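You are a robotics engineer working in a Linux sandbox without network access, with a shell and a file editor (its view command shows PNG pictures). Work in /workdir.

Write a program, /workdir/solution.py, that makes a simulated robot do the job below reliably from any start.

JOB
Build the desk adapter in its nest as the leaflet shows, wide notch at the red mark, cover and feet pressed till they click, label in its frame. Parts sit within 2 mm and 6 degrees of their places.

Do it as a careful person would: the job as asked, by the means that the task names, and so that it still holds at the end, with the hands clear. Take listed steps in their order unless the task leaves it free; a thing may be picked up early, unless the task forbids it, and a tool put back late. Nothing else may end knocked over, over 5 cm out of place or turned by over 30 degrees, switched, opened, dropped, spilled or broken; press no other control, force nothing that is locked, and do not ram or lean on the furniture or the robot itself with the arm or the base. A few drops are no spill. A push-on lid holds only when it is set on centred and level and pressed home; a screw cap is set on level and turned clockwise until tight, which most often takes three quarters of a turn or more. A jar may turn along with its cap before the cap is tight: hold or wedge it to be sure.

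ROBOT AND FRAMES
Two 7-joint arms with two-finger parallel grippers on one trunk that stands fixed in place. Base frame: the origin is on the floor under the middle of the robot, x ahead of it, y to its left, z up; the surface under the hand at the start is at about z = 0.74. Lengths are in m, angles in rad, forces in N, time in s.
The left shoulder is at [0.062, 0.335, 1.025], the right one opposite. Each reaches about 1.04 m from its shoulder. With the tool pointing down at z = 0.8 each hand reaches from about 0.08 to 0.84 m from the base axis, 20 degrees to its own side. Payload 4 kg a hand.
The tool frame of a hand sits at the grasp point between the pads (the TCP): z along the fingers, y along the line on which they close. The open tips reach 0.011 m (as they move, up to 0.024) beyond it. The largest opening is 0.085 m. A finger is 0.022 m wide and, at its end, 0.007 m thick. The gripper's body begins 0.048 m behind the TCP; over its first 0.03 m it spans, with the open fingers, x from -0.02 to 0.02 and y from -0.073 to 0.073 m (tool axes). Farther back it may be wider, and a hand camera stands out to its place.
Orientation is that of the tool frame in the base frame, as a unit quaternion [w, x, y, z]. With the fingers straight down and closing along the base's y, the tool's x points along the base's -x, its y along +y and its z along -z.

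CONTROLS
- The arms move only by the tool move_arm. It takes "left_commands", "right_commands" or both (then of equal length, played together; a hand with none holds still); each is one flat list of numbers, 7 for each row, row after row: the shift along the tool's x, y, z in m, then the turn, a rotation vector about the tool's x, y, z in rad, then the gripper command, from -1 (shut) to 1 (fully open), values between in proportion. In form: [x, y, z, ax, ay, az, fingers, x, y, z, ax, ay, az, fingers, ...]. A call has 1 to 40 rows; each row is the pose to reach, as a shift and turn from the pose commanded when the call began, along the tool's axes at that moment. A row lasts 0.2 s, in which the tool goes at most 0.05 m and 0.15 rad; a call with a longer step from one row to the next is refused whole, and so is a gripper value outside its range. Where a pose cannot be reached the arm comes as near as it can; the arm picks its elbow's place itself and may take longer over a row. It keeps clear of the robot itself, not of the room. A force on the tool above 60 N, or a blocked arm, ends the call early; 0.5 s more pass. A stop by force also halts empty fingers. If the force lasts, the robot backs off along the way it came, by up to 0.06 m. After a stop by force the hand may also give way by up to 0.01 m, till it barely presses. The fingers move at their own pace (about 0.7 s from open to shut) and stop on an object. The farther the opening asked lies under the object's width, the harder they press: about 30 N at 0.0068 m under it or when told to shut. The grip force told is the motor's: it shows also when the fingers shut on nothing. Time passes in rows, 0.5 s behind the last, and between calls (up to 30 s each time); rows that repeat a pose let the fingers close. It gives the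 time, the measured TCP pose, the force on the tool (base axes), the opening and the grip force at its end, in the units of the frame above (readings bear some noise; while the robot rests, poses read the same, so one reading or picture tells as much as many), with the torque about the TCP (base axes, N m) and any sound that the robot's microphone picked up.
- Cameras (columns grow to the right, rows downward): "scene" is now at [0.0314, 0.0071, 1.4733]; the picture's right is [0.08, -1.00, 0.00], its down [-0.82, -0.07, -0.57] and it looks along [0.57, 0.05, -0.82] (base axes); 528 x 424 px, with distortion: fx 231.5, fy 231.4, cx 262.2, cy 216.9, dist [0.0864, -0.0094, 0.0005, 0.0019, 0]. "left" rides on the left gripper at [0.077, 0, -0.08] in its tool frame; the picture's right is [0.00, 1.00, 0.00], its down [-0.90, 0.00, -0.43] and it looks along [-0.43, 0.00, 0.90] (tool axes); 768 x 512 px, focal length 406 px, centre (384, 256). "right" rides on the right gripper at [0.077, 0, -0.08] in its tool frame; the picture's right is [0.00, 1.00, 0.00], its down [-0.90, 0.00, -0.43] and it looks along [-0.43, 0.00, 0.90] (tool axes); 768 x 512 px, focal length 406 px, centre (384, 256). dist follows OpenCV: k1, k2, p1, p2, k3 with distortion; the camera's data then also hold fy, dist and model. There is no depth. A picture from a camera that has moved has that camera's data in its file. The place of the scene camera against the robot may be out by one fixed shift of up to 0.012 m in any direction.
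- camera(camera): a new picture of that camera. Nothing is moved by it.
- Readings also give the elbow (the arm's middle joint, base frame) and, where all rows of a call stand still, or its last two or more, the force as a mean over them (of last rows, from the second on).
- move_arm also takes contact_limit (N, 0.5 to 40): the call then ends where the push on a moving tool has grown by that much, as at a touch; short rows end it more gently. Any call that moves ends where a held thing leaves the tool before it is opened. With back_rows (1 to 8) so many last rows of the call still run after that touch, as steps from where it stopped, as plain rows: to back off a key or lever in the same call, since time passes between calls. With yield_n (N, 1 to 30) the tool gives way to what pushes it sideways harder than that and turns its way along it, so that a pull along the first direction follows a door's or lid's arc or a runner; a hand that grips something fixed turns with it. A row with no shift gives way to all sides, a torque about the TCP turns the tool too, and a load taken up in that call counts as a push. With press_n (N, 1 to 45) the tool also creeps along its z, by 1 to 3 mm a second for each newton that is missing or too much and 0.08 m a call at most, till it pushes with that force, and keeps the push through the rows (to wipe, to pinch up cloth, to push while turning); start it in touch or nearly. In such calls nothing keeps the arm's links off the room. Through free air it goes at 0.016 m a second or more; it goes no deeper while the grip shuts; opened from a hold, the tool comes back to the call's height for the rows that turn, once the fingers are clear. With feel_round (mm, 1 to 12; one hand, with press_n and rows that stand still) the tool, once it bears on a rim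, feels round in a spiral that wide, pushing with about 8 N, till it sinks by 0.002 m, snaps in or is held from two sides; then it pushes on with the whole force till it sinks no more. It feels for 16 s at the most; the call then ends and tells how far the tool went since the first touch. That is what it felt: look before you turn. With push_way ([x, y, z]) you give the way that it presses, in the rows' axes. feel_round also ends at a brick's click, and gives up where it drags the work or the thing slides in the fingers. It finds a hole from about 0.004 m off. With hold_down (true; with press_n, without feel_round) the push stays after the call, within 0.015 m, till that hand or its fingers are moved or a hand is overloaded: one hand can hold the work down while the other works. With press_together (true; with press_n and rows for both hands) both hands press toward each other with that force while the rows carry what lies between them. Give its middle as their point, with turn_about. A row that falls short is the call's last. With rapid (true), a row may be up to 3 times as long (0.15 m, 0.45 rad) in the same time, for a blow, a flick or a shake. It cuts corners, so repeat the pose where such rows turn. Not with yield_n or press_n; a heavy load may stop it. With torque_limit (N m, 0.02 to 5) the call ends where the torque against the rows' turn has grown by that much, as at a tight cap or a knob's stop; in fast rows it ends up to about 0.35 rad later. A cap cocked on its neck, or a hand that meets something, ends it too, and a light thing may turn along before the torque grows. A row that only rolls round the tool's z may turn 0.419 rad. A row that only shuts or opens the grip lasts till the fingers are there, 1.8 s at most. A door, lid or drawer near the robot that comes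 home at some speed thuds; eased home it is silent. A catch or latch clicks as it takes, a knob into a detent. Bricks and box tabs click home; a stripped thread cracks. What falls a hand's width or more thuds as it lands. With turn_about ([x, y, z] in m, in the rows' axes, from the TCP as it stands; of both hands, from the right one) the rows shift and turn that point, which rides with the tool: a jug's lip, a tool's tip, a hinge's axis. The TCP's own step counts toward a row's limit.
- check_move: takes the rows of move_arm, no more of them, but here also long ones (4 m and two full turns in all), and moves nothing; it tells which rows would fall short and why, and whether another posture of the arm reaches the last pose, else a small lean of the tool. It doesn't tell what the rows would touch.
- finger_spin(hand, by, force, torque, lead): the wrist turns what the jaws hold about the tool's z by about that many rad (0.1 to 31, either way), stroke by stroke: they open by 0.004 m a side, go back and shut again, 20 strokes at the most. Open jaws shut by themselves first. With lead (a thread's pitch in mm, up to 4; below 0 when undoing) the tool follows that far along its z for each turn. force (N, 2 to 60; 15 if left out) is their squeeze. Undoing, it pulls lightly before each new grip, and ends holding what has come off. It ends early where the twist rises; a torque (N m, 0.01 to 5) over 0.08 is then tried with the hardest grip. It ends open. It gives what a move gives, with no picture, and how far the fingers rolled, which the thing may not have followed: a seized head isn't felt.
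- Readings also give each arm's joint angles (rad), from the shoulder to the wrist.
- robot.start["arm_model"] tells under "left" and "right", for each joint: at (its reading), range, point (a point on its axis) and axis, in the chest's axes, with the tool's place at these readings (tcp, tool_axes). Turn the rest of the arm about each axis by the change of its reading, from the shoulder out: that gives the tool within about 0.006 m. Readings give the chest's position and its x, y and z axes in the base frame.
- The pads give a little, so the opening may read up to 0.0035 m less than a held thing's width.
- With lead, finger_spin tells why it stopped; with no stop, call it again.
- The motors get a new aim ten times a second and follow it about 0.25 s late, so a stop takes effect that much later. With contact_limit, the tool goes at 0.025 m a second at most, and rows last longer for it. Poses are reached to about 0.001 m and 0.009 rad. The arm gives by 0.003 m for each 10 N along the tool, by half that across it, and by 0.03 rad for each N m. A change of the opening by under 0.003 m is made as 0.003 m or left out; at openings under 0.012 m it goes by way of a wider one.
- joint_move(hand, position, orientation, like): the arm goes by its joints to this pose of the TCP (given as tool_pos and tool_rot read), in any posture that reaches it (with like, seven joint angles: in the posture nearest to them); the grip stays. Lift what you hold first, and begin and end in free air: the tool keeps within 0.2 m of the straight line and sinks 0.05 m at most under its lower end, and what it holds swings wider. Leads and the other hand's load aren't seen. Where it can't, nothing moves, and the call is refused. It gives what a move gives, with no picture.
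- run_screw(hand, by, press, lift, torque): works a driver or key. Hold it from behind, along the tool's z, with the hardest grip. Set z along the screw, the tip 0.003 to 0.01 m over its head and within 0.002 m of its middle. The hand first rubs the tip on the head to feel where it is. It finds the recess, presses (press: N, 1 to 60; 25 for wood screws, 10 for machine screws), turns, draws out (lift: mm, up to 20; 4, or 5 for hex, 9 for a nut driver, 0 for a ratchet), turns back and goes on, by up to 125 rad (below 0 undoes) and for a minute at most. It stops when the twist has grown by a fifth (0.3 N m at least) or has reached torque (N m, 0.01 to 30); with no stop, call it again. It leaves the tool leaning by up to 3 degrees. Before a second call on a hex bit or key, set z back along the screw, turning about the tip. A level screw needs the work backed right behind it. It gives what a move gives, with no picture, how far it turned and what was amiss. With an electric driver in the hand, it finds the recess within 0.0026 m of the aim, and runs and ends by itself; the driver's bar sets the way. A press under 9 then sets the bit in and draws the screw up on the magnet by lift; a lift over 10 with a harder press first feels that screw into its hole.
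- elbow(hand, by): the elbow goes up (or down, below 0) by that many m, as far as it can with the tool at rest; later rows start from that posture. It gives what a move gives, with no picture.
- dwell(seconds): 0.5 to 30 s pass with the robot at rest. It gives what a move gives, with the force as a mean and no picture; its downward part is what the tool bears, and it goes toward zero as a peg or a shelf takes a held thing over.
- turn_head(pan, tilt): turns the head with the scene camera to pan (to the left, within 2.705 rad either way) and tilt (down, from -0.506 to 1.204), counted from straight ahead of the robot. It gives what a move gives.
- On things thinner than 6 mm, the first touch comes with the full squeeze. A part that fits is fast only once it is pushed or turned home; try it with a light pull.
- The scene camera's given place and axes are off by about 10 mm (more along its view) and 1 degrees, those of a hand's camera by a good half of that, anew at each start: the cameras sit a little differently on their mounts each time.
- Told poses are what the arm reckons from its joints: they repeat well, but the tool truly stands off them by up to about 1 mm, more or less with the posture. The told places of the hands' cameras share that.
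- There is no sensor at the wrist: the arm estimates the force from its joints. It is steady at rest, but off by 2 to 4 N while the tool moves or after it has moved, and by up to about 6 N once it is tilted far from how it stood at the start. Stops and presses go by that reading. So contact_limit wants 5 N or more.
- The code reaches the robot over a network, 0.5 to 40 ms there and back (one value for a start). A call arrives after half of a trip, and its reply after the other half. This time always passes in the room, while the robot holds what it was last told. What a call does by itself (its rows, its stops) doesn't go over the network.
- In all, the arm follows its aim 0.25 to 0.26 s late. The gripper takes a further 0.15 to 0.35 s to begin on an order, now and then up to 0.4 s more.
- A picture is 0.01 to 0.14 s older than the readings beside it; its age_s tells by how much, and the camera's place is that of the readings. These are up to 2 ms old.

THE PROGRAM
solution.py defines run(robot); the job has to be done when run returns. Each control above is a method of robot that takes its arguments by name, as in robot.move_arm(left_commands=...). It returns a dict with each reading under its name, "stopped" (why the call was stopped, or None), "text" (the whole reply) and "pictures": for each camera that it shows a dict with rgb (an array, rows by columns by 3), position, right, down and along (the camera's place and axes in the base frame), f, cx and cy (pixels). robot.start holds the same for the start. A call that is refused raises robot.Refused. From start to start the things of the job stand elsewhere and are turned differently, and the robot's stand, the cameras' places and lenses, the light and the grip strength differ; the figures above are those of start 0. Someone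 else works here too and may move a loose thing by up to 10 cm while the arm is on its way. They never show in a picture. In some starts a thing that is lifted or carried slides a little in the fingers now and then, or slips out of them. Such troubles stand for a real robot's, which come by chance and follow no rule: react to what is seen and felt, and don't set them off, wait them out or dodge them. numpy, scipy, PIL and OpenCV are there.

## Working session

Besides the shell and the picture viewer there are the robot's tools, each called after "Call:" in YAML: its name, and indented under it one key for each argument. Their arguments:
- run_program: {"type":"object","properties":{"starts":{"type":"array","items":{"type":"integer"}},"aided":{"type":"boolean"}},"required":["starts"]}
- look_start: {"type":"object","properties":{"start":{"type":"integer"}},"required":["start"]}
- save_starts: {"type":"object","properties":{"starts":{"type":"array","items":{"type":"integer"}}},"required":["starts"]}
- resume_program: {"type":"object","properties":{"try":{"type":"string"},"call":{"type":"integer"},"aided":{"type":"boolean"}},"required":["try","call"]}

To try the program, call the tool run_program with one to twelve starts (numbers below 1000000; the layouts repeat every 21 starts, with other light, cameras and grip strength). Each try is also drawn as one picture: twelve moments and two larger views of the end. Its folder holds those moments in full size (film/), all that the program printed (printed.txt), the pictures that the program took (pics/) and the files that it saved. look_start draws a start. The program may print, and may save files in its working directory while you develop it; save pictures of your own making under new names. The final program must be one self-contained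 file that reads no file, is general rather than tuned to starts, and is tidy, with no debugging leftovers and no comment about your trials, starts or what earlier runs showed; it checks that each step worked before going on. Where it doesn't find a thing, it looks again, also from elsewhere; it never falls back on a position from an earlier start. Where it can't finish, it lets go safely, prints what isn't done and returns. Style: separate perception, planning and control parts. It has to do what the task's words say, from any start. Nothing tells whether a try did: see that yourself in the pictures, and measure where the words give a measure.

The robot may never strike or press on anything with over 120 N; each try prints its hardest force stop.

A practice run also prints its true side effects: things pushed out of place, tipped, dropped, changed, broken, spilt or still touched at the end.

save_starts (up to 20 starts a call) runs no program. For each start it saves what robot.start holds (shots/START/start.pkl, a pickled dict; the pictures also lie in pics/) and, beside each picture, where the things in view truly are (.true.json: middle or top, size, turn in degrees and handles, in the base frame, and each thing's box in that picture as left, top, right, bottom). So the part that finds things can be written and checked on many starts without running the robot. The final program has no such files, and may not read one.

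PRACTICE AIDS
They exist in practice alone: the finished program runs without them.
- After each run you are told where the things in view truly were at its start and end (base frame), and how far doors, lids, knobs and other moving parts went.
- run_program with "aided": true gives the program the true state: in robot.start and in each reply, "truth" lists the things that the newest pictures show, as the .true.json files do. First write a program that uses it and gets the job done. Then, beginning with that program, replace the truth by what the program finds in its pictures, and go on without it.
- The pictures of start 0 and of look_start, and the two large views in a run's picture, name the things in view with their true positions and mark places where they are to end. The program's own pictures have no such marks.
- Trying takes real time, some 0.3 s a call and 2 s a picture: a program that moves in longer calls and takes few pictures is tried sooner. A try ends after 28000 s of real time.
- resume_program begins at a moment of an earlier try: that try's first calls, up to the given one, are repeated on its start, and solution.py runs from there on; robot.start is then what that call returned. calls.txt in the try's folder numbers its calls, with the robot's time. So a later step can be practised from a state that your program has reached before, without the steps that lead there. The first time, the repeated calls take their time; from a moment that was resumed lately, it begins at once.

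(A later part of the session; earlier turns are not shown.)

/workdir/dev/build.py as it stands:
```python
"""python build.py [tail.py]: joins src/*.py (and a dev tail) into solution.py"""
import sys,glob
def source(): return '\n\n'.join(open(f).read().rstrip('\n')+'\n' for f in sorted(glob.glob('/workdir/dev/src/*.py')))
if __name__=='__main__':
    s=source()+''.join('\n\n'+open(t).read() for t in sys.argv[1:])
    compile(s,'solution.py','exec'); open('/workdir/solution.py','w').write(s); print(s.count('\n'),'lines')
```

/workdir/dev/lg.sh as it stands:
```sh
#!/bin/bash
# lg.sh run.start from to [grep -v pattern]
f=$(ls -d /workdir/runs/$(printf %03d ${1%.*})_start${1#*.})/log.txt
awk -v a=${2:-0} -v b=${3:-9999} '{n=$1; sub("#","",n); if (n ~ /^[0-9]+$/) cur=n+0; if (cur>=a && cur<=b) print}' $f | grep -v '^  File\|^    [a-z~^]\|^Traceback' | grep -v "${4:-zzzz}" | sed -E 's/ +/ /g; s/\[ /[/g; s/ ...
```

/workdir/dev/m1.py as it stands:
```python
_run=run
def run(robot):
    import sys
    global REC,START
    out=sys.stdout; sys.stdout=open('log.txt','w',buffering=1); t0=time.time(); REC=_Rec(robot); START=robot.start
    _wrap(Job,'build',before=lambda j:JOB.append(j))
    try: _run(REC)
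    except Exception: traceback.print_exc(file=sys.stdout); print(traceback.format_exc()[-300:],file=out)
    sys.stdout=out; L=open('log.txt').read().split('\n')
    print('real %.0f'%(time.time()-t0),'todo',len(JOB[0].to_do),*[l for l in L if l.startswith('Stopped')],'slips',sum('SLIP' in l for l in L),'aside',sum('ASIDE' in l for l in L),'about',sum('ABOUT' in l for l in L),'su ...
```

View /workdir/runs/024_start2/film.png

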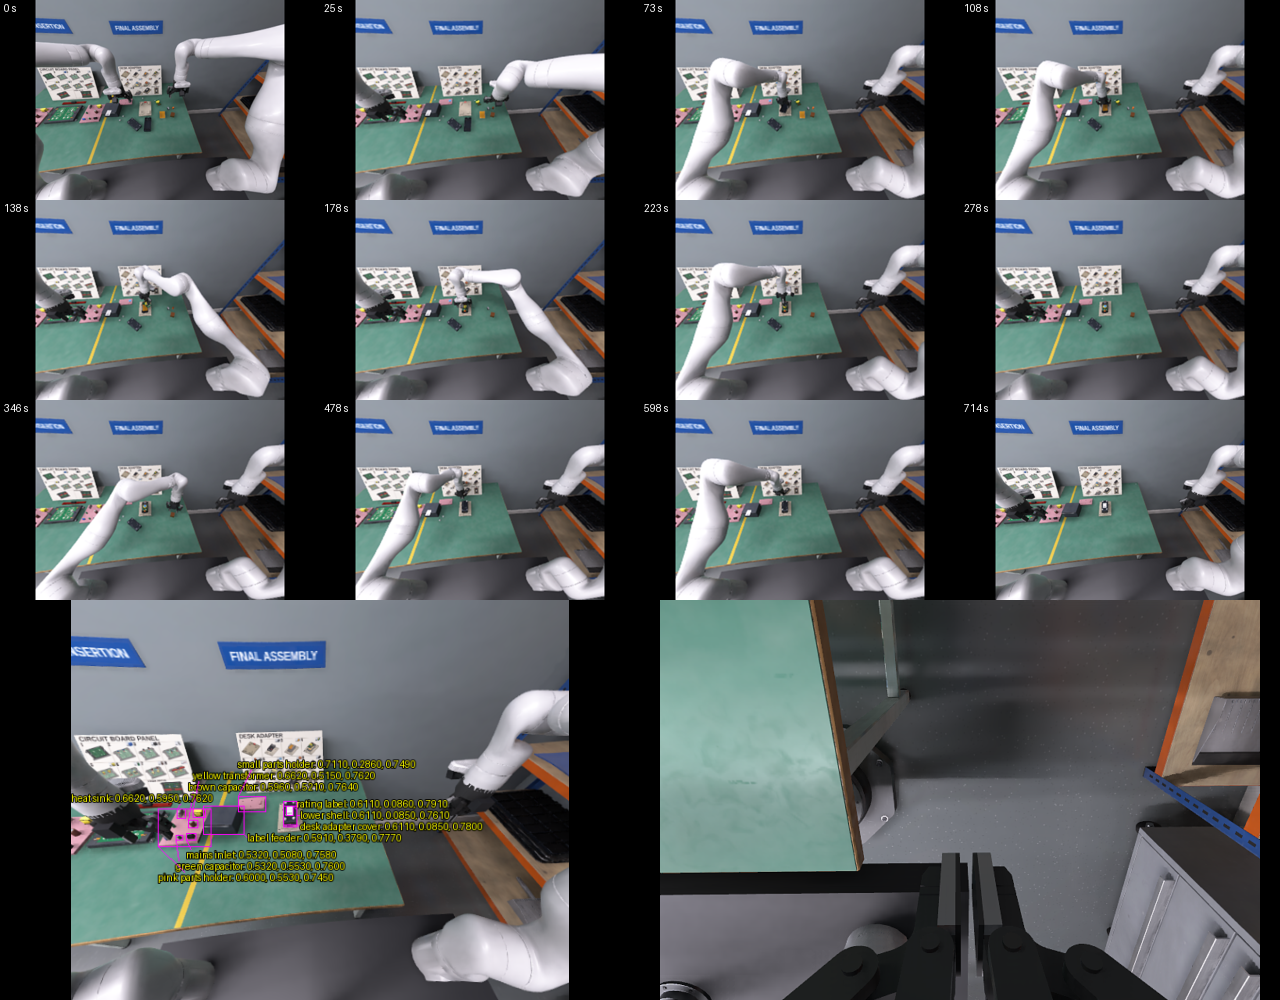

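```bash
cd /workdir/dev; python build.py tail.py hooks.py m1.py
```

```text
2360 lines
```

Call:
run_program:
  starts: [1,3,4,11,17,20]

```text
start 1: the program ran to its end; ended at 1082 s after 557 calls; force stops 0; side effects: none; picture: runs/025_start1/film.png
truly, at the start (base frame, m): lower shell middle [0.464, 0.012, 0.749], turned 86.0 degrees; shield channel middle [0.727, -0.187, 0.752], turned 100.0 degrees; finished circuit board middle [0.611, -0.233, 0.75], turned -53.0 degrees; grey inlet middle [0.537, -0.097, 0.752], turned 100.0 degrees; orange output block middle [0.459, -0.258, 0.752], turned 58.0 degrees; blue thermal pad middle [0.747, 0.137, 0.759], turned -87.0 degrees; copper shield can middle [0.759, -0.288, 0.752], turned -133.0 degrees; rating label middle [0.536, 0.276, 0.816], turned -91.0 degrees; desk adapter cover middle [0.613, 0.127, 0.75], turned 93.0 degrees; rubber foot middle [0.688, 0.057, 0.746], turned 3.0 degrees; rubber foot middle [0.793, -0.025, 0.746], turned 115.0 degrees; rubber foot middle [0.77, -0.07, 0.746], turned 180.0 degrees; rubber foot middle [0.781, 0.028, 0.746], turned 50.0 degrees; label feeder middle [0.591, 0.275, 0.777], turned -91.0 degrees
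truly, at the end (base frame, m): lower shell middle [0.621, -0.043, 0.772], turned -138.0 degrees; rating label middle [0.536, 0.276, 0.816], turned -91.0 degrees; desk adapter cover middle [0.625, -0.042, 0.791], turned -138.0 degrees; rubber foot middle [0.812, -0.076, 0.746], turned 48.0 degrees; rubber foot middle [0.609, 0.008, 0.803], turned -40.0 degrees; mains inlet middle [0.582, 0.408, 0.758], turned -90.0 degrees; blue film capacitor middle [0.582, 0.498, 0.757], turned -90.0 degrees; label feeder middle [0.591, 0.275, 0.777], turned -91.0 degrees; brown capacitor middle [0.646, 0.421, 0.764], turned -90.0 degrees; pink parts holder middle [0.65, 0.453, 0.745], turned -90.0 degrees; yellow transformer middle [0.712, 0.415, 0.762], turned -90.0 degrees; heat sink middle [0.712, 0.495, 0.762], turned -90.0 degrees
real 1445 todo 2 Stopped: the rubber foot could not be set in. Not done: rubber foot, label. slips 3 aside 1 about 12 surveys 4

start 3: the program ran to its end; ended at 687 s after 271 calls; force stops 0; side effects: none; picture: runs/025_start3/film.png
truly, at the start (base frame, m): lower shell middle [0.794, -0.209, 0.749], turned -165.0 degrees; shield channel middle [0.785, 0.043, 0.752], turned -93.0 degrees; finished circuit board middle [0.494, -0.148, 0.75], turned -49.0 degrees; grey inlet middle [0.56, -0.244, 0.752], turned -147.0 degrees; orange output block middle [0.795, -0.063, 0.752], turned -53.0 degrees; blue thermal pad middle [0.664, 0.248, 0.759], turned -97.0 degrees; copper shield can middle [0.474, 0.045, 0.752], turned -161.0 degrees; rating label middle [0.47, 0.345, 0.816], turned -80.0 degrees; desk adapter cover middle [0.488, 0.196, 0.75], turned 174.0 degrees; rubber foot middle [0.528, 0.029, 0.746],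 turned 110.0 degrees; rubber foot middle [0.589, 0.007, 0.746], turned -43.0 degrees; rubber foot middle [0.563, 0.114, 0.746], turned 119.0 degrees; label feeder middle [0.524, 0.355, 0.777], turned -80.0 degrees; small parts holder middle [0.669, 0.293, 0.749], turned -97.0 degrees; mains inlet middle [0.582, 0.508, 0.758], turned -90.0 degrees
truly, at the end (base frame, m): lower shell middle [0.661, 0.085, 0.761], turned -90.0 degrees; shield channel middle [0.661, 0.085, 0.767], turned -90.0 degrees; finished circuit board middle [0.661, 0.085, 0.769], turned -90.0 degrees; grey inlet middle [0.715, 0.085, 0.767], turned -90.0 degrees; orange output block middle [0.607, 0.085, 0.767], turned -90.0 degrees; blue thermal pad middle [0.674, 0.131, 0.753], turned -59.0 degrees; copper shield can middle [0.474, 0.045, 0.752], turned -161.0 degrees; rating label middle [0.47, 0.345, 0.816], turned -80.0 degrees; desk adapter cover middle [0.488, 0.196, 0.75], turned 174.0 degrees; label feeder middle [0.524, 0.355, 0.777], turned -80.0 degrees; mains inlet middle [0.582, 0.508, 0.758], turned -90.0 degrees; brown capacitor middle [0.646, 0.521, 0.764], turned -90.0 degrees; pink parts holder middle [0.65, 0.553, 0.745], turned -90.0 degrees; yellow transformer middle [0.712, 0.515, 0.762], turned -90.0 degrees; small parts holder middle [0.669, 0.293, 0.749], turned -97.0 degrees; heat sink middle [0.712, 0.595, 0.762], turned -90.0 degrees
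real 956 todo 8 Stopped: the thermal pad could not be set in. Not done: thermal pad, shield can, cover, rubber foot, rubber foot, rubber foot, rubber foot, label. slips 1 aside 0 about 4 surveys 6

start 4: the program ran to its end; ended at 766 s after 475 calls; force stops 0; side effects: none; picture: runs/025_start4/film.png
truly, at the start (base frame, m): lower shell middle [0.61, -0.178, 0.749], turned 4.0 degrees; shield channel middle [0.417, 0.028, 0.752], turned -98.0 degrees; finished circuit board middle [0.564, 0.23, 0.75], turned -100.0 degrees; grey inlet middle [0.542, -0.219, 0.752], turned 40.0 degrees; orange output block middle [0.741, 0.05, 0.752], turned 94.0 degrees; blue thermal pad middle [0.715, 0.195, 0.759], turned -90.0 degrees; copper shield can middle [0.688, -0.154, 0.752], turned 57.0 degrees; rating label middle [0.45, 0.361, 0.816], turned -80.0 degrees; desk adapter cover middle [0.447, 0.142, 0.75], turned 170.0 degrees; rubber foot middle [0.751, 0.131, 0.746], turned 126.0 degrees; rubber foot middle [0.718, 0.055, 0.746], turned -25.0 degrees; rubber foot middle [0.71, 0.357, 0.746], turned -58.0 degrees; rubber foot middle [0.646, 0.171, 0.746], turned -174.0 degrees; label feeder middle [0.504, 0.37, 0.777], turned -80.0 degrees; small parts holder middle [0.715, 0.24, 0.749], turned -90.0 degrees; mains inlet middle [0.532, 0.508, 0.758], turned -90.0 degrees
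truly, at the end (base frame, m): lower shell middle [0.611, 0.085, 0.761], turned -90.0 degrees; grey inlet middle [0.665, 0.085, 0.767], turned -90.0 degrees; rating label middle [0.611, 0.085, 0.791], turned -91.0 degrees; desk adapter cover middle [0.611, 0.085, 0.78], turned -90.0 degrees; rubber foot middle [0.66, 0.103, 0.793], turned 38.0 degrees; rubber foot middle [0.562, 0.066, 0.793], turned -121.0 degrees; rubber foot middle [0.66, 0.065, 0.793], turned -148.0 degrees; rubber foot middle [0.562, 0.104, 0.793], turned 94.0 degrees; label feeder middle [0.504, 0.37, 0.777], turned -80.0 degrees; mains inlet middle [0.532, 0.508, 0.758], turned -90.0 degrees; brown capacitor middle [0.596, 0.521, 0.764], turned -90.0 degrees; pink parts holder middle [0.6, 0.553, 0.745], turned -90.0 degrees; yellow transformer middle [0.662, 0.515, 0.762], turned -90.0 degrees; heat sink middle [0.662, 0.595, 0.762], turned -90.0 degrees
real 1112 todo 0 slips 0 aside 1 about 0 surveys 2

start 11: the program ran to its end; ended at 914 s after 558 calls; force stops 0; side effects: none; picture: runs/025_start11/film.png
truly, at the start (base frame, m): lower shell middle [0.587, -0.045, 0.749], turned -54.0 degrees; shield channel middle [0.473, 0.163, 0.752], turned -8.0 degrees; finished circuit board middle [0.446, 0.033, 0.75], turned 76.0 degrees; grey inlet middle [0.727, 0.047, 0.752], turned -73.0 degrees; orange output block middle [0.531, -0.166, 0.752], turned -78.0 degrees; blue thermal pad middle [0.717, 0.25, 0.759], turned -100.0 degrees; copper shield can middle [0.699, -0.029, 0.752], turned -27.0 degrees; rating label middle [0.497, 0.401, 0.816], turned -74.0 degrees; desk adapter cover middle [0.488, 0.257, 0.75], turned -89.0 degrees; rubber foot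 middle [0.67, 0.392, 0.746], turned 71.0 degrees; rubber foot middle [0.782, 0.414, 0.746], turned -25.0 degrees; rubber foot middle [0.595, 0.215, 0.746], turned -98.0 degrees; rubber foot middle [0.725, 0.199, 0.746], turned -93.0 degrees; label feeder middle [0.55, 0.416, 0.777], turned -74.0 degrees; mains inlet middle [0.532, 0.558, 0.758], turned -90.0 degrees; brown capacitor middle [0.596, 0.571, 0.764], turned -90.0 degrees
truly, at the end (base frame, m): lower shell middle [0.611, 0.135, 0.761], turned -90.0 degrees; grey inlet middle [0.665, 0.135, 0.767], turned -90.0 degrees; rating label middle [0.61, 0.135, 0.791], turned -93.0 degrees; desk adapter cover middle [0.611, 0.135, 0.78], turned -90.0 degrees; rubber foot middle [0.66, 0.116, 0.793], turned -66.0 degrees; rubber foot middle [0.561, 0.154, 0.793], turned 176.0 degrees; rubber foot middle [0.562, 0.116, 0.793], turned -167.0 degrees; rubber foot middle [0.659, 0.154, 0.793], turned 174.0 degrees; label feeder middle [0.55, 0.416, 0.777], turned -74.0 degrees; mains inlet middle [0.532, 0.558, 0.758], turned -90.0 degrees; green capacitor middle [0.532, 0.603, 0.76], turned -90.0 degrees; brown capacitor middle [0.596, 0.571, 0.764], turned -90.0 degrees; blue film capacitor middle [0.532, 0.648, 0.757], turned -90.0 degrees; pink parts holder middle [0.6, 0.603, 0.745], turned -90.0 degrees; yellow transformer middle [0.662, 0.565, 0.762], turned -90.0 degrees; heat sink middle [0.662, 0.645, 0.762], turned -90.0 degrees
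real 1394 todo 0 slips 0 aside 3 about 0 surveys 1

start 17: the program ran to its end; ended at 534 s after 326 calls; force stops 0; side effects: none; picture: runs/025_start17/film.png
truly, at the start (base frame, m): lower shell middle [0.463, -0.072, 0.749], turned 37.0 degrees; shield channel middle [0.649, -0.122, 0.752], turned -15.0 degrees; finished circuit board middle [0.433, -0.247, 0.75], turned 96.0 degrees; grey inlet middle [0.768, -0.293, 0.752], turned 139.0 degrees; orange output block middle [0.69, -0.216, 0.752], turned -26.0 degrees; blue thermal pad middle [0.726, 0.151, 0.759], turned -85.0 degrees; copper shield can middle [0.796, -0.064, 0.752], turned 14.0 degrees; rating label middle [0.469, 0.315, 0.816], turned -103.0 degrees; desk adapter cover middle [0.459, 0.086, 0.75], turned 105.0 degrees; rubber foot middle [0.748, 0.309, 0.746], turned -90.0 degrees; rubber foot middle [0.731, -0.111, 0.746], turned 175.0 degrees; rubber foot middle [0.737, -0.045, 0.746], turned 13.0 degrees; rubber foot middle [0.603, 0.167, 0.746], turned 121.0 degrees; label feeder middle [0.523, 0.303, 0.777], turned -103.0 degrees; small parts holder middle [0.722, 0.196, 0.749], turned -85.0 degrees
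truly, at the end (base frame, m): lower shell middle [0.66, 0.034, 0.761], turned -90.0 degrees; finished circuit board middle [0.66, 0.035, 0.769], turned -90.0 degrees; grey inlet middle [0.714, 0.034, 0.767], turned -90.0 degrees; orange output block middle [0.607, 0.034, 0.767], turned -90.0 degrees; blue thermal pad middle [0.482, 0.015, 0.741], turned -89.0 degrees; copper shield can middle [0.796, -0.064, 0.752], turned 14.0 degrees; rating label middle [0.469, 0.315, 0.816], turned -103.0 degrees; desk adapter cover middle [0.456, 0.091, 0.75], turned 101.0 degrees; label feeder middle [0.523, 0.303, 0.777], turned -103.0 degrees; mains inlet middle [0.582, 0.458, 0.758], turned -90.0 degrees; blue film capacitor middle [0.582, 0.548, 0.757], turned -90.0 degrees; brown capacitor middle [0.646, 0.471, 0.764], turned -90.0 degrees; pink parts holder middle [0.65, 0.503, 0.745], turned -90.0 degrees; yellow transformer middle [0.712, 0.465, 0.762], turned -90.0 degrees; heat sink middle [0.712, 0.545, 0.762], turned -90.0 degrees
real 693 todo 8 Stopped: the thermal pad could not be set in. Not done: thermal pad, shield can, cover, rubber foot, rubber foot, rubber foot, rubber foot, label. slips 1 aside 1 about 4 surveys 4

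start 20: the program ran to its end; ended at 997 s after 594 calls; force stops 0; side effects: none; picture: runs/025_start20/film.png
truly, at the start (base frame, m): lower shell middle [0.457, -0.079, 0.749], turned 179.0 degrees; shield channel middle [0.712, -0.193, 0.752], turned -24.0 degrees; finished circuit board middle [0.587, -0.129, 0.75], turned -119.0 degrees; grey inlet middle [0.488, -0.215, 0.752], turned -31.0 degrees; orange output block middle [0.514, -0.274, 0.752], turned -75.0 degrees; blue thermal pad middle [0.715, 0.095, 0.759], turned -90.0 degrees; copper shield can middle [0.45, -0.33, 0.752], turned 86.0 degrees; rating label middle [0.519, 0.273, 0.816], turned -83.0 degrees; desk adapter cover middle [0.433, 0.126, 0.75], turned -61.0 degrees; rubber foot middle [0.551, 0.182, 0.746], turned 8.0 degrees; rubber foot middle [0.589, 0.065, 0.746], turned -39.0 degrees; rubber foot middle [0.6, 0.111, 0.746], turned 174.0 degrees; label feeder middle [0.573, 0.279, 0.777], turned -83.0 degrees; small parts holder middle [0.715, 0.14, 0.749], turned -90.0 degrees; mains inlet middle [0.532, 0.408, 0.758], turned -90.0 degrees; leaflet middle [0.894, -0.02, 0.873], turned -91.0 degrees
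truly, at the end (base frame, m): lower shell middle [0.611, -0.015, 0.761], turned -90.0 degrees; grey inlet middle [0.664, -0.015, 0.767], turned -89.0 degrees; rating label middle [0.61, -0.015, 0.791], turned -92.0 degrees; desk adapter cover middle [0.611, -0.015, 0.78], turned -90.0 degrees; rubber foot middle [0.66, -0.034, 0.792], turned 62.0 degrees; rubber foot middle [0.561, 0.003, 0.793], turned -81.0 degrees; rubber foot middle [0.562, -0.035, 0.793], turned 147.0 degrees; rubber foot middle [0.659, 0.004, 0.793], turned 83.0 degrees; green capacitor middle [0.532, 0.453, 0.76], turned -90.0 degrees; mains inlet middle [0.532, 0.408, 0.758], turned -90.0 degrees; blue film capacitor middle [0.532, 0.498, 0.757], turned -90.0 degrees; brown capacitor middle [0.596, 0.421, 0.764], turned -90.0 degrees; green capacitor middle [0.596, 0.501, 0.76], turned -90.0 degrees; pink parts holder middle [0.6, 0.453, 0.745], turned -90.0 degrees; label feeder middle [0.573, 0.279, 0.777], turned -83.0 degrees; yellow transformer middle [0.662, 0.415, 0.762], turned -90.0 degrees
real 1470 todo 0 slips 1 aside 3 about 1 surveys 3
```

```bash
cd /workdir/dev; W=150 ./lg.sh 25.1 0 9999 'probe\|miss\|touch\|mount\|held m' | head -150
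```

```text
 14 25 survey nest [661.0 -14.3 739.8] y-90 t0 s0.8 m0.25; feeder [595.3 275.9 738.7] y-91 t0 s0.8 m0.12; cover [613.7 128.0 739.4] y93 t0 s0.8 m0.00;
 14 25 === STEP 0 lower shell
 16 56 close True shell [464.4 12.6 740.4] y86 t0 s0.7 m0.12
 16 56 plan ('right', 'final', 'lean -0/0 roll -0 head 0 open 16')
 17 61 TANGLED right [0.4 -0.2 1.2] [0.164, 1.051, -1.073, 1.508, 0.983, 1.173, 1.426]
 18 62 TANGLED right [0.4 -0.2 1.2] [0.159, 1.079, -1.108, 1.485, 0.998, 1.215, 1.649]
 20 63 TANGLED right [0.4 -0.2 1.2] [0.162, 1.121, -1.091, 1.503, 1.04, 1.18, 1.623]
 21 65 TANGLED right [0.4 -0.2 1.2] [0.166, 1.148, -1.061, 1.531, 1.08, 1.122, 1.602]
 22 66 TANGLED right [0.4 -0.2 1.2] [0.168, 1.145, -1.058, 1.538, 1.086, 1.119, 1.595]
 24 68 TANGLED right [0.4 -0.2 1.2] [0.164, 1.122, -1.073, 1.527, 1.061, 1.141, 1.611]
 24 68 pick True w 58.0 shell [464.3 12.3 754.9] y86 t0 s0.7 m0.12
 33 81 set_in True click False
 35 82 inspect True [-0.3 0.0 -0.3 0.1 0.0 -0.1] m0.8 free [-0.3 0.0 -0.4 0.1 0.0 -0.1] m0.8 tint 0.63/32
 35 82 === STEP 1 shield channel
 37 85 close True channel [727.1 -186.4 740.0] y100 t0 s0.6 m1.00
 37 85 plan ('right', 'final', 'lean 0/0 roll -0 head -0 open 16')
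 44 92 pick True w 51.1 channel [726.3 -186.7 755.1] y-80 t0 s0.6 m1.00
 #49 {'contact_limit': 7}  touch
 56 103 SLID m0.8 [0.1 0.1 -0.4 -0.0 1.1 0.1] marks 66
 60 124 set_in True click False
 62 125 inspect False [0.7 -1.9 -0.1 -0. -0.0 0.1] m0.8 free [0.8 -1.9 -0.2 0.0 -0.1 0.1] m0.8 tint 0.34/43
 64 128 inspect True [0.7 -1.4 0.0 0.0 0.1 0.2] m0.8 free [0.7 -1.4 0.0 0.0 0.3 0.2] m0.8 tint 1.00/28
 64 128 === STEP 2 circuit board
 66 130 close True board [611.2 -231.9 740.7] y-53 t0 s0.8 m0.29
 66 130 plan ('right', 'final', 'lean 0/-0 roll -0 head -90 open 16')
 74 141 pick True w 30.4 board [610.3 -231.9 755.0] y-52 t0 s0.8 m0.29
 #79 {'contact_limit': 7}  touch
 #85 {'contact_limit': 7}  touch
 88 170 SLID m0.6 [-0.3 0.1 -0.5 0.2 0.1 0.0] marks 46
 90 174 set_in True click False
 92 175 inspect True [-1.2 1.0 0.0 0.1 0. 0.2] m0.7 free [-0.9 1.2 0.6 0.7 -0.2 0.0] m0.7 tint 1.00/29
 92 175 === STEP 3 output block
 94 178 close True block [457.4 -255.8 739.7] y57 t0 s0.7 m0.20
 94 178 plan ('right', 'final', 'lean -0/0 roll -0 head -0 open 16')
 102 191 pick True w 16.0 block [458.7 -256.5 754.6] y57 t0 s0.7 m0.20
 110 204 set_in True click False
 112 206 inspect True [-0.1 0.6 0.0 -0.0 0. 0.1] m0.8 free [-0.2 2.2 3.0 0.4 0.4 -0.0] m0.8 tint 0.56/22
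 112 206 === STEP 4 inlet
 114 207 close True inlet [537.6 -95.9 739.9] y100 t0 s0.8 m0.17
 114 207 plan ('right', 'final', 'lean -8/-8 roll -0 head 180 open 16')
 121 215 pick True w 23.9 inlet [536.9 -95.9 754.0] y99 t0 s0.8 m0.17
 #122 {}  the held thing left the tool
 122 217 SLIP inlet [589.8 -69.0 799.2] y150 t6 s0.8 m0.17
 125 221 ABOUT True inlet [507.2 -88.2 746.2] y151 t90 s0.7 m0.09
 129 236 close True inlet [519.4 -64.8 745.5] y-26 t90 s0.7 m0.17
 129 236 plan ('left', 'relay', 'lean -30/60 roll -0 head -135 open 16')
 138 256 pick True w 23.9 inlet [520.7 -64.8 761.2] y-28 t90 s0.7 m0.17
 150 280 close True inlet [460.7 -54.9 739.5] y-44 t0 s0.8 m0.08
 150 280 plan ('right', 'final', 'lean 8/8 roll -0 head -0 open 16')
 158 295 pick True w 23.9 inlet [460.0 -54.9 756.0] y-45 t0 s0.8 m0.08
 166 306 set_in True click False
 168 307 inspect True [-0.2 -0.2 0.0 -0. 0. -0.2] m0.6 free [-0.2 -0.2 1.0 -0.8 0.1 -0.2] m0.6 tint 0.92/26
 168 307 === STEP 5 thermal pad
 171 315 close True pad [747.5 137.3 757.1] y3 t0 s0.8 m1.00
 171 315 plan ('left', 'final', 'lean 8/8 roll -0 head -90 open 16')
 178 323 pick True w 23.9 pad [746.9 137.7 772.8] y3 t0 s0.8 m1.00
 #183 {'contact_limit': 7}  touch
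 #189 {'contact_limit': 7}  touch
 #195 {'contact_limit': 7}  touch
 206 346 set_in False click False
 206 346 ASIDE
 214 362 close True pad [461.1 -54.8 742.2] y-0 t0 s0.8 m1.00
 214 362 plan ('right', 'final', 'lean -0/0 roll 0 head -90 open 16')
 222 374 pick True w 23.9 pad [459.5 -54.8 756.5] y0 t0 s0.8 m1.00
 230 385 set_in True click False
 232 386 inspect True [-0.5 0.1 -0.0 0. 0. -0.3] m0.9 free [-0.7 0.1 -0.5 0.1 0.7 -0.3] m0.9 tint 1.00/16
 232 386 === STEP 6 shield can
 234 389 close True can [759.1 -286.9 740.6] y47 t0 s0.9 m0.16
 234 389 plan ('right', 'final', 'lean 8/8 roll 0 head 90 open 16')
 241 400 pick True w 34.7 can [758.4 -286.5 756.2] y47 t0 s0.9 m0.16
 249 411 set_in True click False
 251 413 inspect True [-0.2 -0.3 0.3 0. 0.0 0.2] m0.8 free [-0.4 -0.2 0.9 0.0 1.1 0.2] m0.9 tint 1.00/16
 251 413 === STEP 7 cover
 256 422 notch -1.27
 258 427 notch -1.30
 258 427 close True cover [612.8 127.7 738.8] y93 t0 s0.7 m2.57
 258 427 plan ('left', 'final', 'lean -8/-8 roll 0 head 180 open 16')
 265 437 pick True w 58.0 cover [612.2 126.7 754.2] y93 t0 s0.7 m2.57
 #271 {'contact_limit': 7}  touch
 272 448 SLID m0.7 [0.0 0.0 -0.0 0.0 -0.6 -0.0] marks 205
 #277 {'contact_limit': 7}  touch
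 278 453 SLID m0.8 [-0. -0. -0.1 0.0 -0.6 -0.0] marks 202
 #279 {'press_n': 30} heard: snap
 281 460 set_in True click True
 283 461 inspect True [0.9 1.0 -0.1 -0.1 -0. 0.0] m0.9 free [0.9 1. -0.1 -0.1 -0. 0.0] m0.9 tint 0.94/36
 283 461 === STEP 8 rubber foot
 285 463 close True foot [792.8 -24.1 739.9] y-1 t0 s0.8 m0.07
 285 463 plan ('right', 'final', 'lean 15/15 roll -0 head -22 open 16')
 295 480 pick True w 12.4 foot [792.0 -24.2 755.6] y-70 t0 s0.8 m0.07
 #300 {'contact_limit': 7}  touch
 305 509 set_in True click False
 307 511 inspect False [0.5 1.1 -0.4 0.0 -0. -0.] m0.4 free [1.2 2.2 0.4 4.6 -2.9 0.0] m0.5 tint 0.73/16
 309 514 inspect False [2.5 2.9 3.4 4.0 -8.8 0.] m0.3 free [2.8 4.1 6.5 5.8 -10.5 0.7] m0.3 tint 0.15/16
 312 521 inspect False [2.1 2.5 0.5 5.9 -7.0 -0.] m0.3 free [2.1 2.4 0.4 5.6 -7.5 0.1] m0.3 tint 0.27/16
 314 523 close True foot [687.3 57.8 740.2] y2 t0 s0.9 m0.13
 314 523 plan ('left', 'final', 'lean 15/15 roll -0 head -45 open 16')
 322 538 pick True w 12.4 foot [688.8 56.6 754.8] y-179 t0 s0.9 m0.13
 #327 {'contact_limit': 7}  touch
 #329 {'press_n': 25} heard: snap
 331 551 set_in True click True
 333 552 inspect False [0. 0. 0. -0. -0. -0.] m0.0 free [0. 0. 0. -0. -0. -0.] m0.0 tint -1.00/0
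 335 556 inspect False [0.6 -0.9 0.6 -0. -0. 0.] m0.7 free [0.7 -1.0 0.6 -0.4 -0.7 2.2] m0.7 tint 1.00/2
 338 563 inspect True [0.5 -0.9 0.5 -0. -0. 0.] m0.7 free [0.5 -1.0 0.5 -0.3 -0.1 -0.0] m0.7 tint 1.00/3
 338 563 === STEP 9 rubber foot
 340 566 close True foot [770.2 -69.1 739.9] y0 t0 s0.8 m0.07
 340 566 plan ('right', 'final', 'lean 15/15 roll -0 head -0 open 16')
 348 580 pick True w 12.4 foot [769.5 -68.9 755.6] y-92 t0 s0.8 m0.07
 #355 {'press_n': 25} heard: snap
 357 592 set_in True click True
 359 594 inspect True [-0.8 -0.8 1.0 0.0 0.0 0.] m0.8 free [-0.9 -0.3 2.4 0.6 0.8 -1.2] m0.8 tint 1.00/16
 359 594 === STEP 10 rubber foot
 361 598 close True foot [781.1 29.4 740.1] y-2 t0 s0.8 m0.16
 361 598 plan ('left', 'final', 'lean 15/15 roll -0 head -68 open 16')
 369 612 pick True w 12.4 foot [781.9 27.6 755.8] y-115 t1 s0.8 m0.16
 #374 {'contact_limit': 7}  touch
 #376 {'press_n': 25} heard: snap
 378 625 set_in True click True
 380 626 inspect True [0.1 0.2 0.6 0. 0. -0.] m0.8 free [0.0 0.5 1.6 0.2 0.3 -0.2] m0.8 tint 0.94/16
 380 626 === STEP 11 rubber foot
 382 630 close True foot [708.7 -34.7 788.4] y-106 t9 s0.7 m1.00
 382 630 plan ('left', 'final', 'lean 14/8 roll 7 head 0 open 16')
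 389 647 pick False w 11.2 foot [711.0 -35.8 788.5] y-116 t9 s0.7 m1.00
 391 652 close True foot [709.5 -33.5 788.5] y-108 t9 s0.7 m1.00
 391 652 plan ('right', 'final', 'lean -1/8 roll 3 head 0 open 16')
 399 670 pick True w 12.8 foot [710.5 -33.6 803.9] y13 t9 s0.7 m1.00
 #400 {} heard: pop |  the held thing left the tool
 400 672 SLIP foot [642.0 -35.3 819.0] y-60 t4 s0.7 m1.00
 403 676 ABOUT True foot [805.2 -68.5 746.4] y-107 t90 s0.9 m0.15
 408 692 close True foot [804.6 -68.0 746.6] y-107 t90 s0.8 m0.10
 408 692 plan ('right', 'relay', 'lean 20/-28 roll -0 head 45 open 16')
 416 709 pick True w 12.4 foot [805.3 -68.3 761.6] y-107 t90 s0.8 m0.10
 #417 {}  the held thing left the tool
 417 710 SLIP foot [774.4 -67.4 819.5] y-99 t87 s0.8 m0.10
 420 713 ABOUT True foot [807.9 -70.4 746.4] y49 t90 s0.8 m0.12
 434 738 survey nest [660.3 -14.5 739.7] y-90 t0 s0.8 m0.25; feeder [595.3 275.9 738.7] y-91 t0 s0.8 m0.12; foot [807.9 -70.4 746.4] y49 t90 s0.8 m0.1
 439 752 close True foot [807.0 -70.2 746.5] y48 t90 s0.8 m0.11
 439 752 plan ('RAKE', 'right', array([0.8 , -0.08, 0.7]), array([0.72, -0.11, 0.7]))
 #443 {'contact_limit': 10}  touch
 447 776 ABOUT False foot [812.7 -75. 740.0] y7 t0 s0.7 m1.00
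 449 782 close True foot [808.0 -69.8 746.4] y49 t90 s0.7 m0.14
 449 782 plan ('RAKE', 'right', array([0.8 , -0.08, 0.7]), array([0.72, -0.11, 0.7]))
 #453 {'contact_limit': 10}  touch
 457 809 ABOUT False foot [812.5 -74.5 740.0] y-0 t0 s0.7 m1.00
 459 814 close True foot [807.7 -70.4 746.4] y49 t90 s0.7 m0.12
 459 814 plan ('RAKE', 'right', array([0.8 , -0.08, 0.7]), array([0.72, -0.11, 0.7]))
 #463 {'contact_limit': 10}  touch
 467 841 ABOUT False foot [812.6 -74.8 740.0] y5 t0 s0.7 m1.00
 469 846 close True foot [807.9 -69.9 746.4] y52 t90 s0.7 m0.09
 469 846 plan ('RAKE', 'right', array([0.8 , -0.08, 0.7]), array([0.72, -0.11, 0.7]))
 #473 {'contact_limit': 10}  touch
```

```bash
cd /workdir/dev; W=190 ./lg.sh 25.1 178 206 ; W=190 ./lg.sh 25.1 295 312; echo; W=170 ./lg.sh 25.3 0 9999 'probe\|miss\|touch\|mount\|held m' | awk '/STEP 5/{p=1} p||/TANG|False|SLIP|RAKE/' | head -50
```

```text
 178 323 pick True w 23.9 pad [746.9 137.7 772.8] y3 t0 s0.8 m1.00
 180 326 miss [-0.7 1.4 20.8 0.2 -0.0 -0.0] lag [-1.5 0.0 -2.8] k1.00
 182 328 miss [0.5 -0.3 9.3 0.2 -0.0 -0.0] lag [-1.2 0.4 -2.7] k1.00
 #183 {'contact_limit': 7}  touch
 183 330 probe False F [0.8 -2. 0.2] end [1.5 -0.3 8.2]
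 184 330 miss [0.0 0.1 3.4 0.1 -0.0 -0.0] lag [0.0 0.0 -0.1] k1.00
 186 332 miss [-0.0 -0.1 5.9 0.2 -0.0 -0.0] lag [0.2 -0. 0.3] k1.00
 188 333 miss [-0.1 -0.3 5.5 -0.3 -0.0 0.] lag [0.4 -0.3 1.4] k1.00
 #189 {'contact_limit': 7}  touch
 189 335 probe False F [1.5 -1.3 2.1] end [-0.0 0.1 4.6]
 190 335 miss [0.2 0.1 3.4 -0.3 -0.0 -0.0] lag [0.1 0.2 0.0] k0.73
 192 336 miss [0.1 0.2 6.5 0.1 -0.0 -0.0] lag [0.0 0.1 -0.3] k1.00
 194 337 miss [0.0 0.3 6.5 0.1 0.0 -0.0] lag [-0.1 0.1 -0.0] k1.00
 #195 {'contact_limit': 7}  touch
 195 339 probe False F [1.2 -1.2 2.] end [0.2 -0.1 5.7]
 196 339 miss [0.0 -0.1 3.4 -0.3 -0.0 -0.0] lag [0.0 0.3 0.2] k1.00
 198 340 miss [-0. -0.3 6.6 -0.2 -0.0 -0.0] lag [0.5 -0.0 0.1] k1.00
 200 341 miss [-0.7 0.9 6.2 0.0 0.3 -0.0] lag [-0.3 -0.4 0.1] k1.00
 201 343 probe False F [-0.6 -0.3 6.5] end [0.3 -0.1 4.6]
 202 343 miss [0.3 0.6 3.1 0.0 0.3 0.0] lag [-0.0 -0.1 -0.2] k1.00
 204 344 miss [0.3 0.5 3.3 0.0 0.2 0.0] lag [0.0 -0.1 2.5] k1.00
 206 346 set_in False click False
 206 346 ASIDE
 295 480 pick True w 12.4 foot [792.0 -24.2 755.6] y-70 t0 s0.8 m0.07
 297 483 miss [0.0 2.4 17.8 0.6 -0.1 -0.] lag [-2.2 1.0 -0.0] k0.97
 299 484 miss [0.2 -1.1 9.4 -0.0 0.1 -0.] lag [-1.4 0.3 -0.3] k0.88
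 #300 {'contact_limit': 7}  touch
 300 487 probe False F [0.8 -1.6 1.] end [2.1 -0.4 4.9]
 301 487 miss [-0.6 0.2 2.8 0.0 0.1 0.] lag [0.3 -0.2 0.1] k0.85
 #303 {'press_n': 25, 'feel_round': 2.5}   [0.0013, -0.0038, 0.0004]
 305 509 set_in True click False
 307 511 inspect False [0.5 1.1 -0.4 0.0 -0. -0.] m0.4 free [1.2 2.2 0.4 4.6 -2.9 0.0] m0.5 tint 0.73/16
 309 514 inspect False [2.5 2.9 3.4 4.0 -8.8 0.] m0.3 free [2.8 4.1 6.5 5.8 -10.5 0.7] m0.3 tint 0.15/16
 312 521 inspect False [2.1 2.5 0.5 5.9 -7.0 -0.] m0.3 free [2.1 2.4 0.4 5.6 -7.5 0.1] m0.3 tint 0.27/16

 20 57 ABOUT False 
 20 57 close False shell [797.1 -203.4 740.2] y29 t0 s0.2 m0.02
 40 89 ABOUT False 
 40 89 close False shell [669.7 -349.2 740.0] y-90 t0 s0.3 m0.00
 54 112 plan ('RAKE', 'right', array([0.81, -0.25, 0.7]), array([0.72, -0.26, 0.7]))
 62 128 ABOUT False shell [743.6 -262.4 739.6] y-174 t0 s0.8 m0.11
 80 154 set_in True click False
 100 182 set_in True click False
 122 215 set_in True click False
 142 242 set_in True click False
 162 271 set_in True click False
 164 273 === STEP 5 thermal pad
 166 275 close True pad [664.5 248.9 757.6] y-7 t0 s0.9 m1.00
 166 275 plan ('left', 'final', 'lean 0/-0 roll -0 head -90 open 16')
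 173 284 pick True w 24.1 pad [665.0 248.5 771.0] y83 t0 s0.9 m1.00
 #174 {}  the held thing left the tool
 174 288 SLIP pad [661.6 129.7 792.6] y-43 t1 s0.9 m1.00
 179 293 ABOUT True pad [674.9 131.9 751.0] y31 t2 s0.9 m1.00
 184 304 close True pad [675.1 131.9 751.2] y30 t2 s0.9 m1.00
 184 304 plan None
 188 330 close True pad [674.9 131.5 751.4] y31 t2 s0.8 m1.00
 188 330 plan None
 201 368 survey nest [661.1 85.6 740.2] y-90 t0 s0.8 m0.22; feeder [529.7 356.9 739.5] y-80 t0 s0.8 m0.08; can [475.9 46.0 740.0] y19 t0 s0.8 m0.33; foot [563.5 114.8 739
 206 381 close True pad [674.3 131.5 751.5] y31 t2 s0.8 m1.00
 206 381 plan None
 211 413 close True pad [674.9 132.1 751.6] y31 t2 s0.9 m1.00
 211 413 plan None
 215 439 close True pad [675.0 131.1 751.7] y31 t2 s0.8 m1.00
 215 439 plan None
 220 471 close True pad [675.2 132.2 751.9] y31 t2 s0.9 m1.00
 220 471 plan None
 231 507 survey nest [661.1 85.6 740.2] y-90 t0 s0.8 m0.22; feeder [529.7 356.9 739.5] y-80 t0 s0.8 m0.08; can [475.9 46.0 740.0] y19 t0 s0.8 m0.33; foot [563.5 114.8 739
 236 519 close True pad [674.8 131.4 751.6] y31 t2 s0.7 m1.00
 236 519 plan None
 241 548 close True pad [675.2 132.3 751.7] y30 t2 s0.9 m1.00
 241 548 plan None
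 245 575 close True pad [675.1 131.3 751.8] y31 t2 s0.8 m1.00
 245 575 plan None
 250 607 close True pad [675.3 132.2 751.9] y31 t2 s0.9 m1.00
 250 607 plan None
 263 647 survey nest [661.1 85.6 740.2] y-90 t0 s0.8 m0.22; feeder [529.7 356.9 739.5] y-80 t0 s0.8 m0.08; can [475.9 46.0 740.0] y19 t0 s0.8 m0.33; foot [563.5 114.8 739
 267 658 TANGLED left [0.4 0.3 1.2] [-0.023, 1.148, -1.049, 1.189, 1.145, 1.288, 1.602]
 268 658 close True pad [675.1 131.5 751.7] y31 t2 s0.7 m1.00
 268 658 plan None
Stopped: the thermal pad could not be set in. Not done: thermal pad, shield can, cover, rubber foot, rubber foot, rubber foot, rubber foot, label.
 270 686 UNFOLD True left [-0.386, 0.14, -0.026, 1.883, 0.003, 1.117, 0.358]
```

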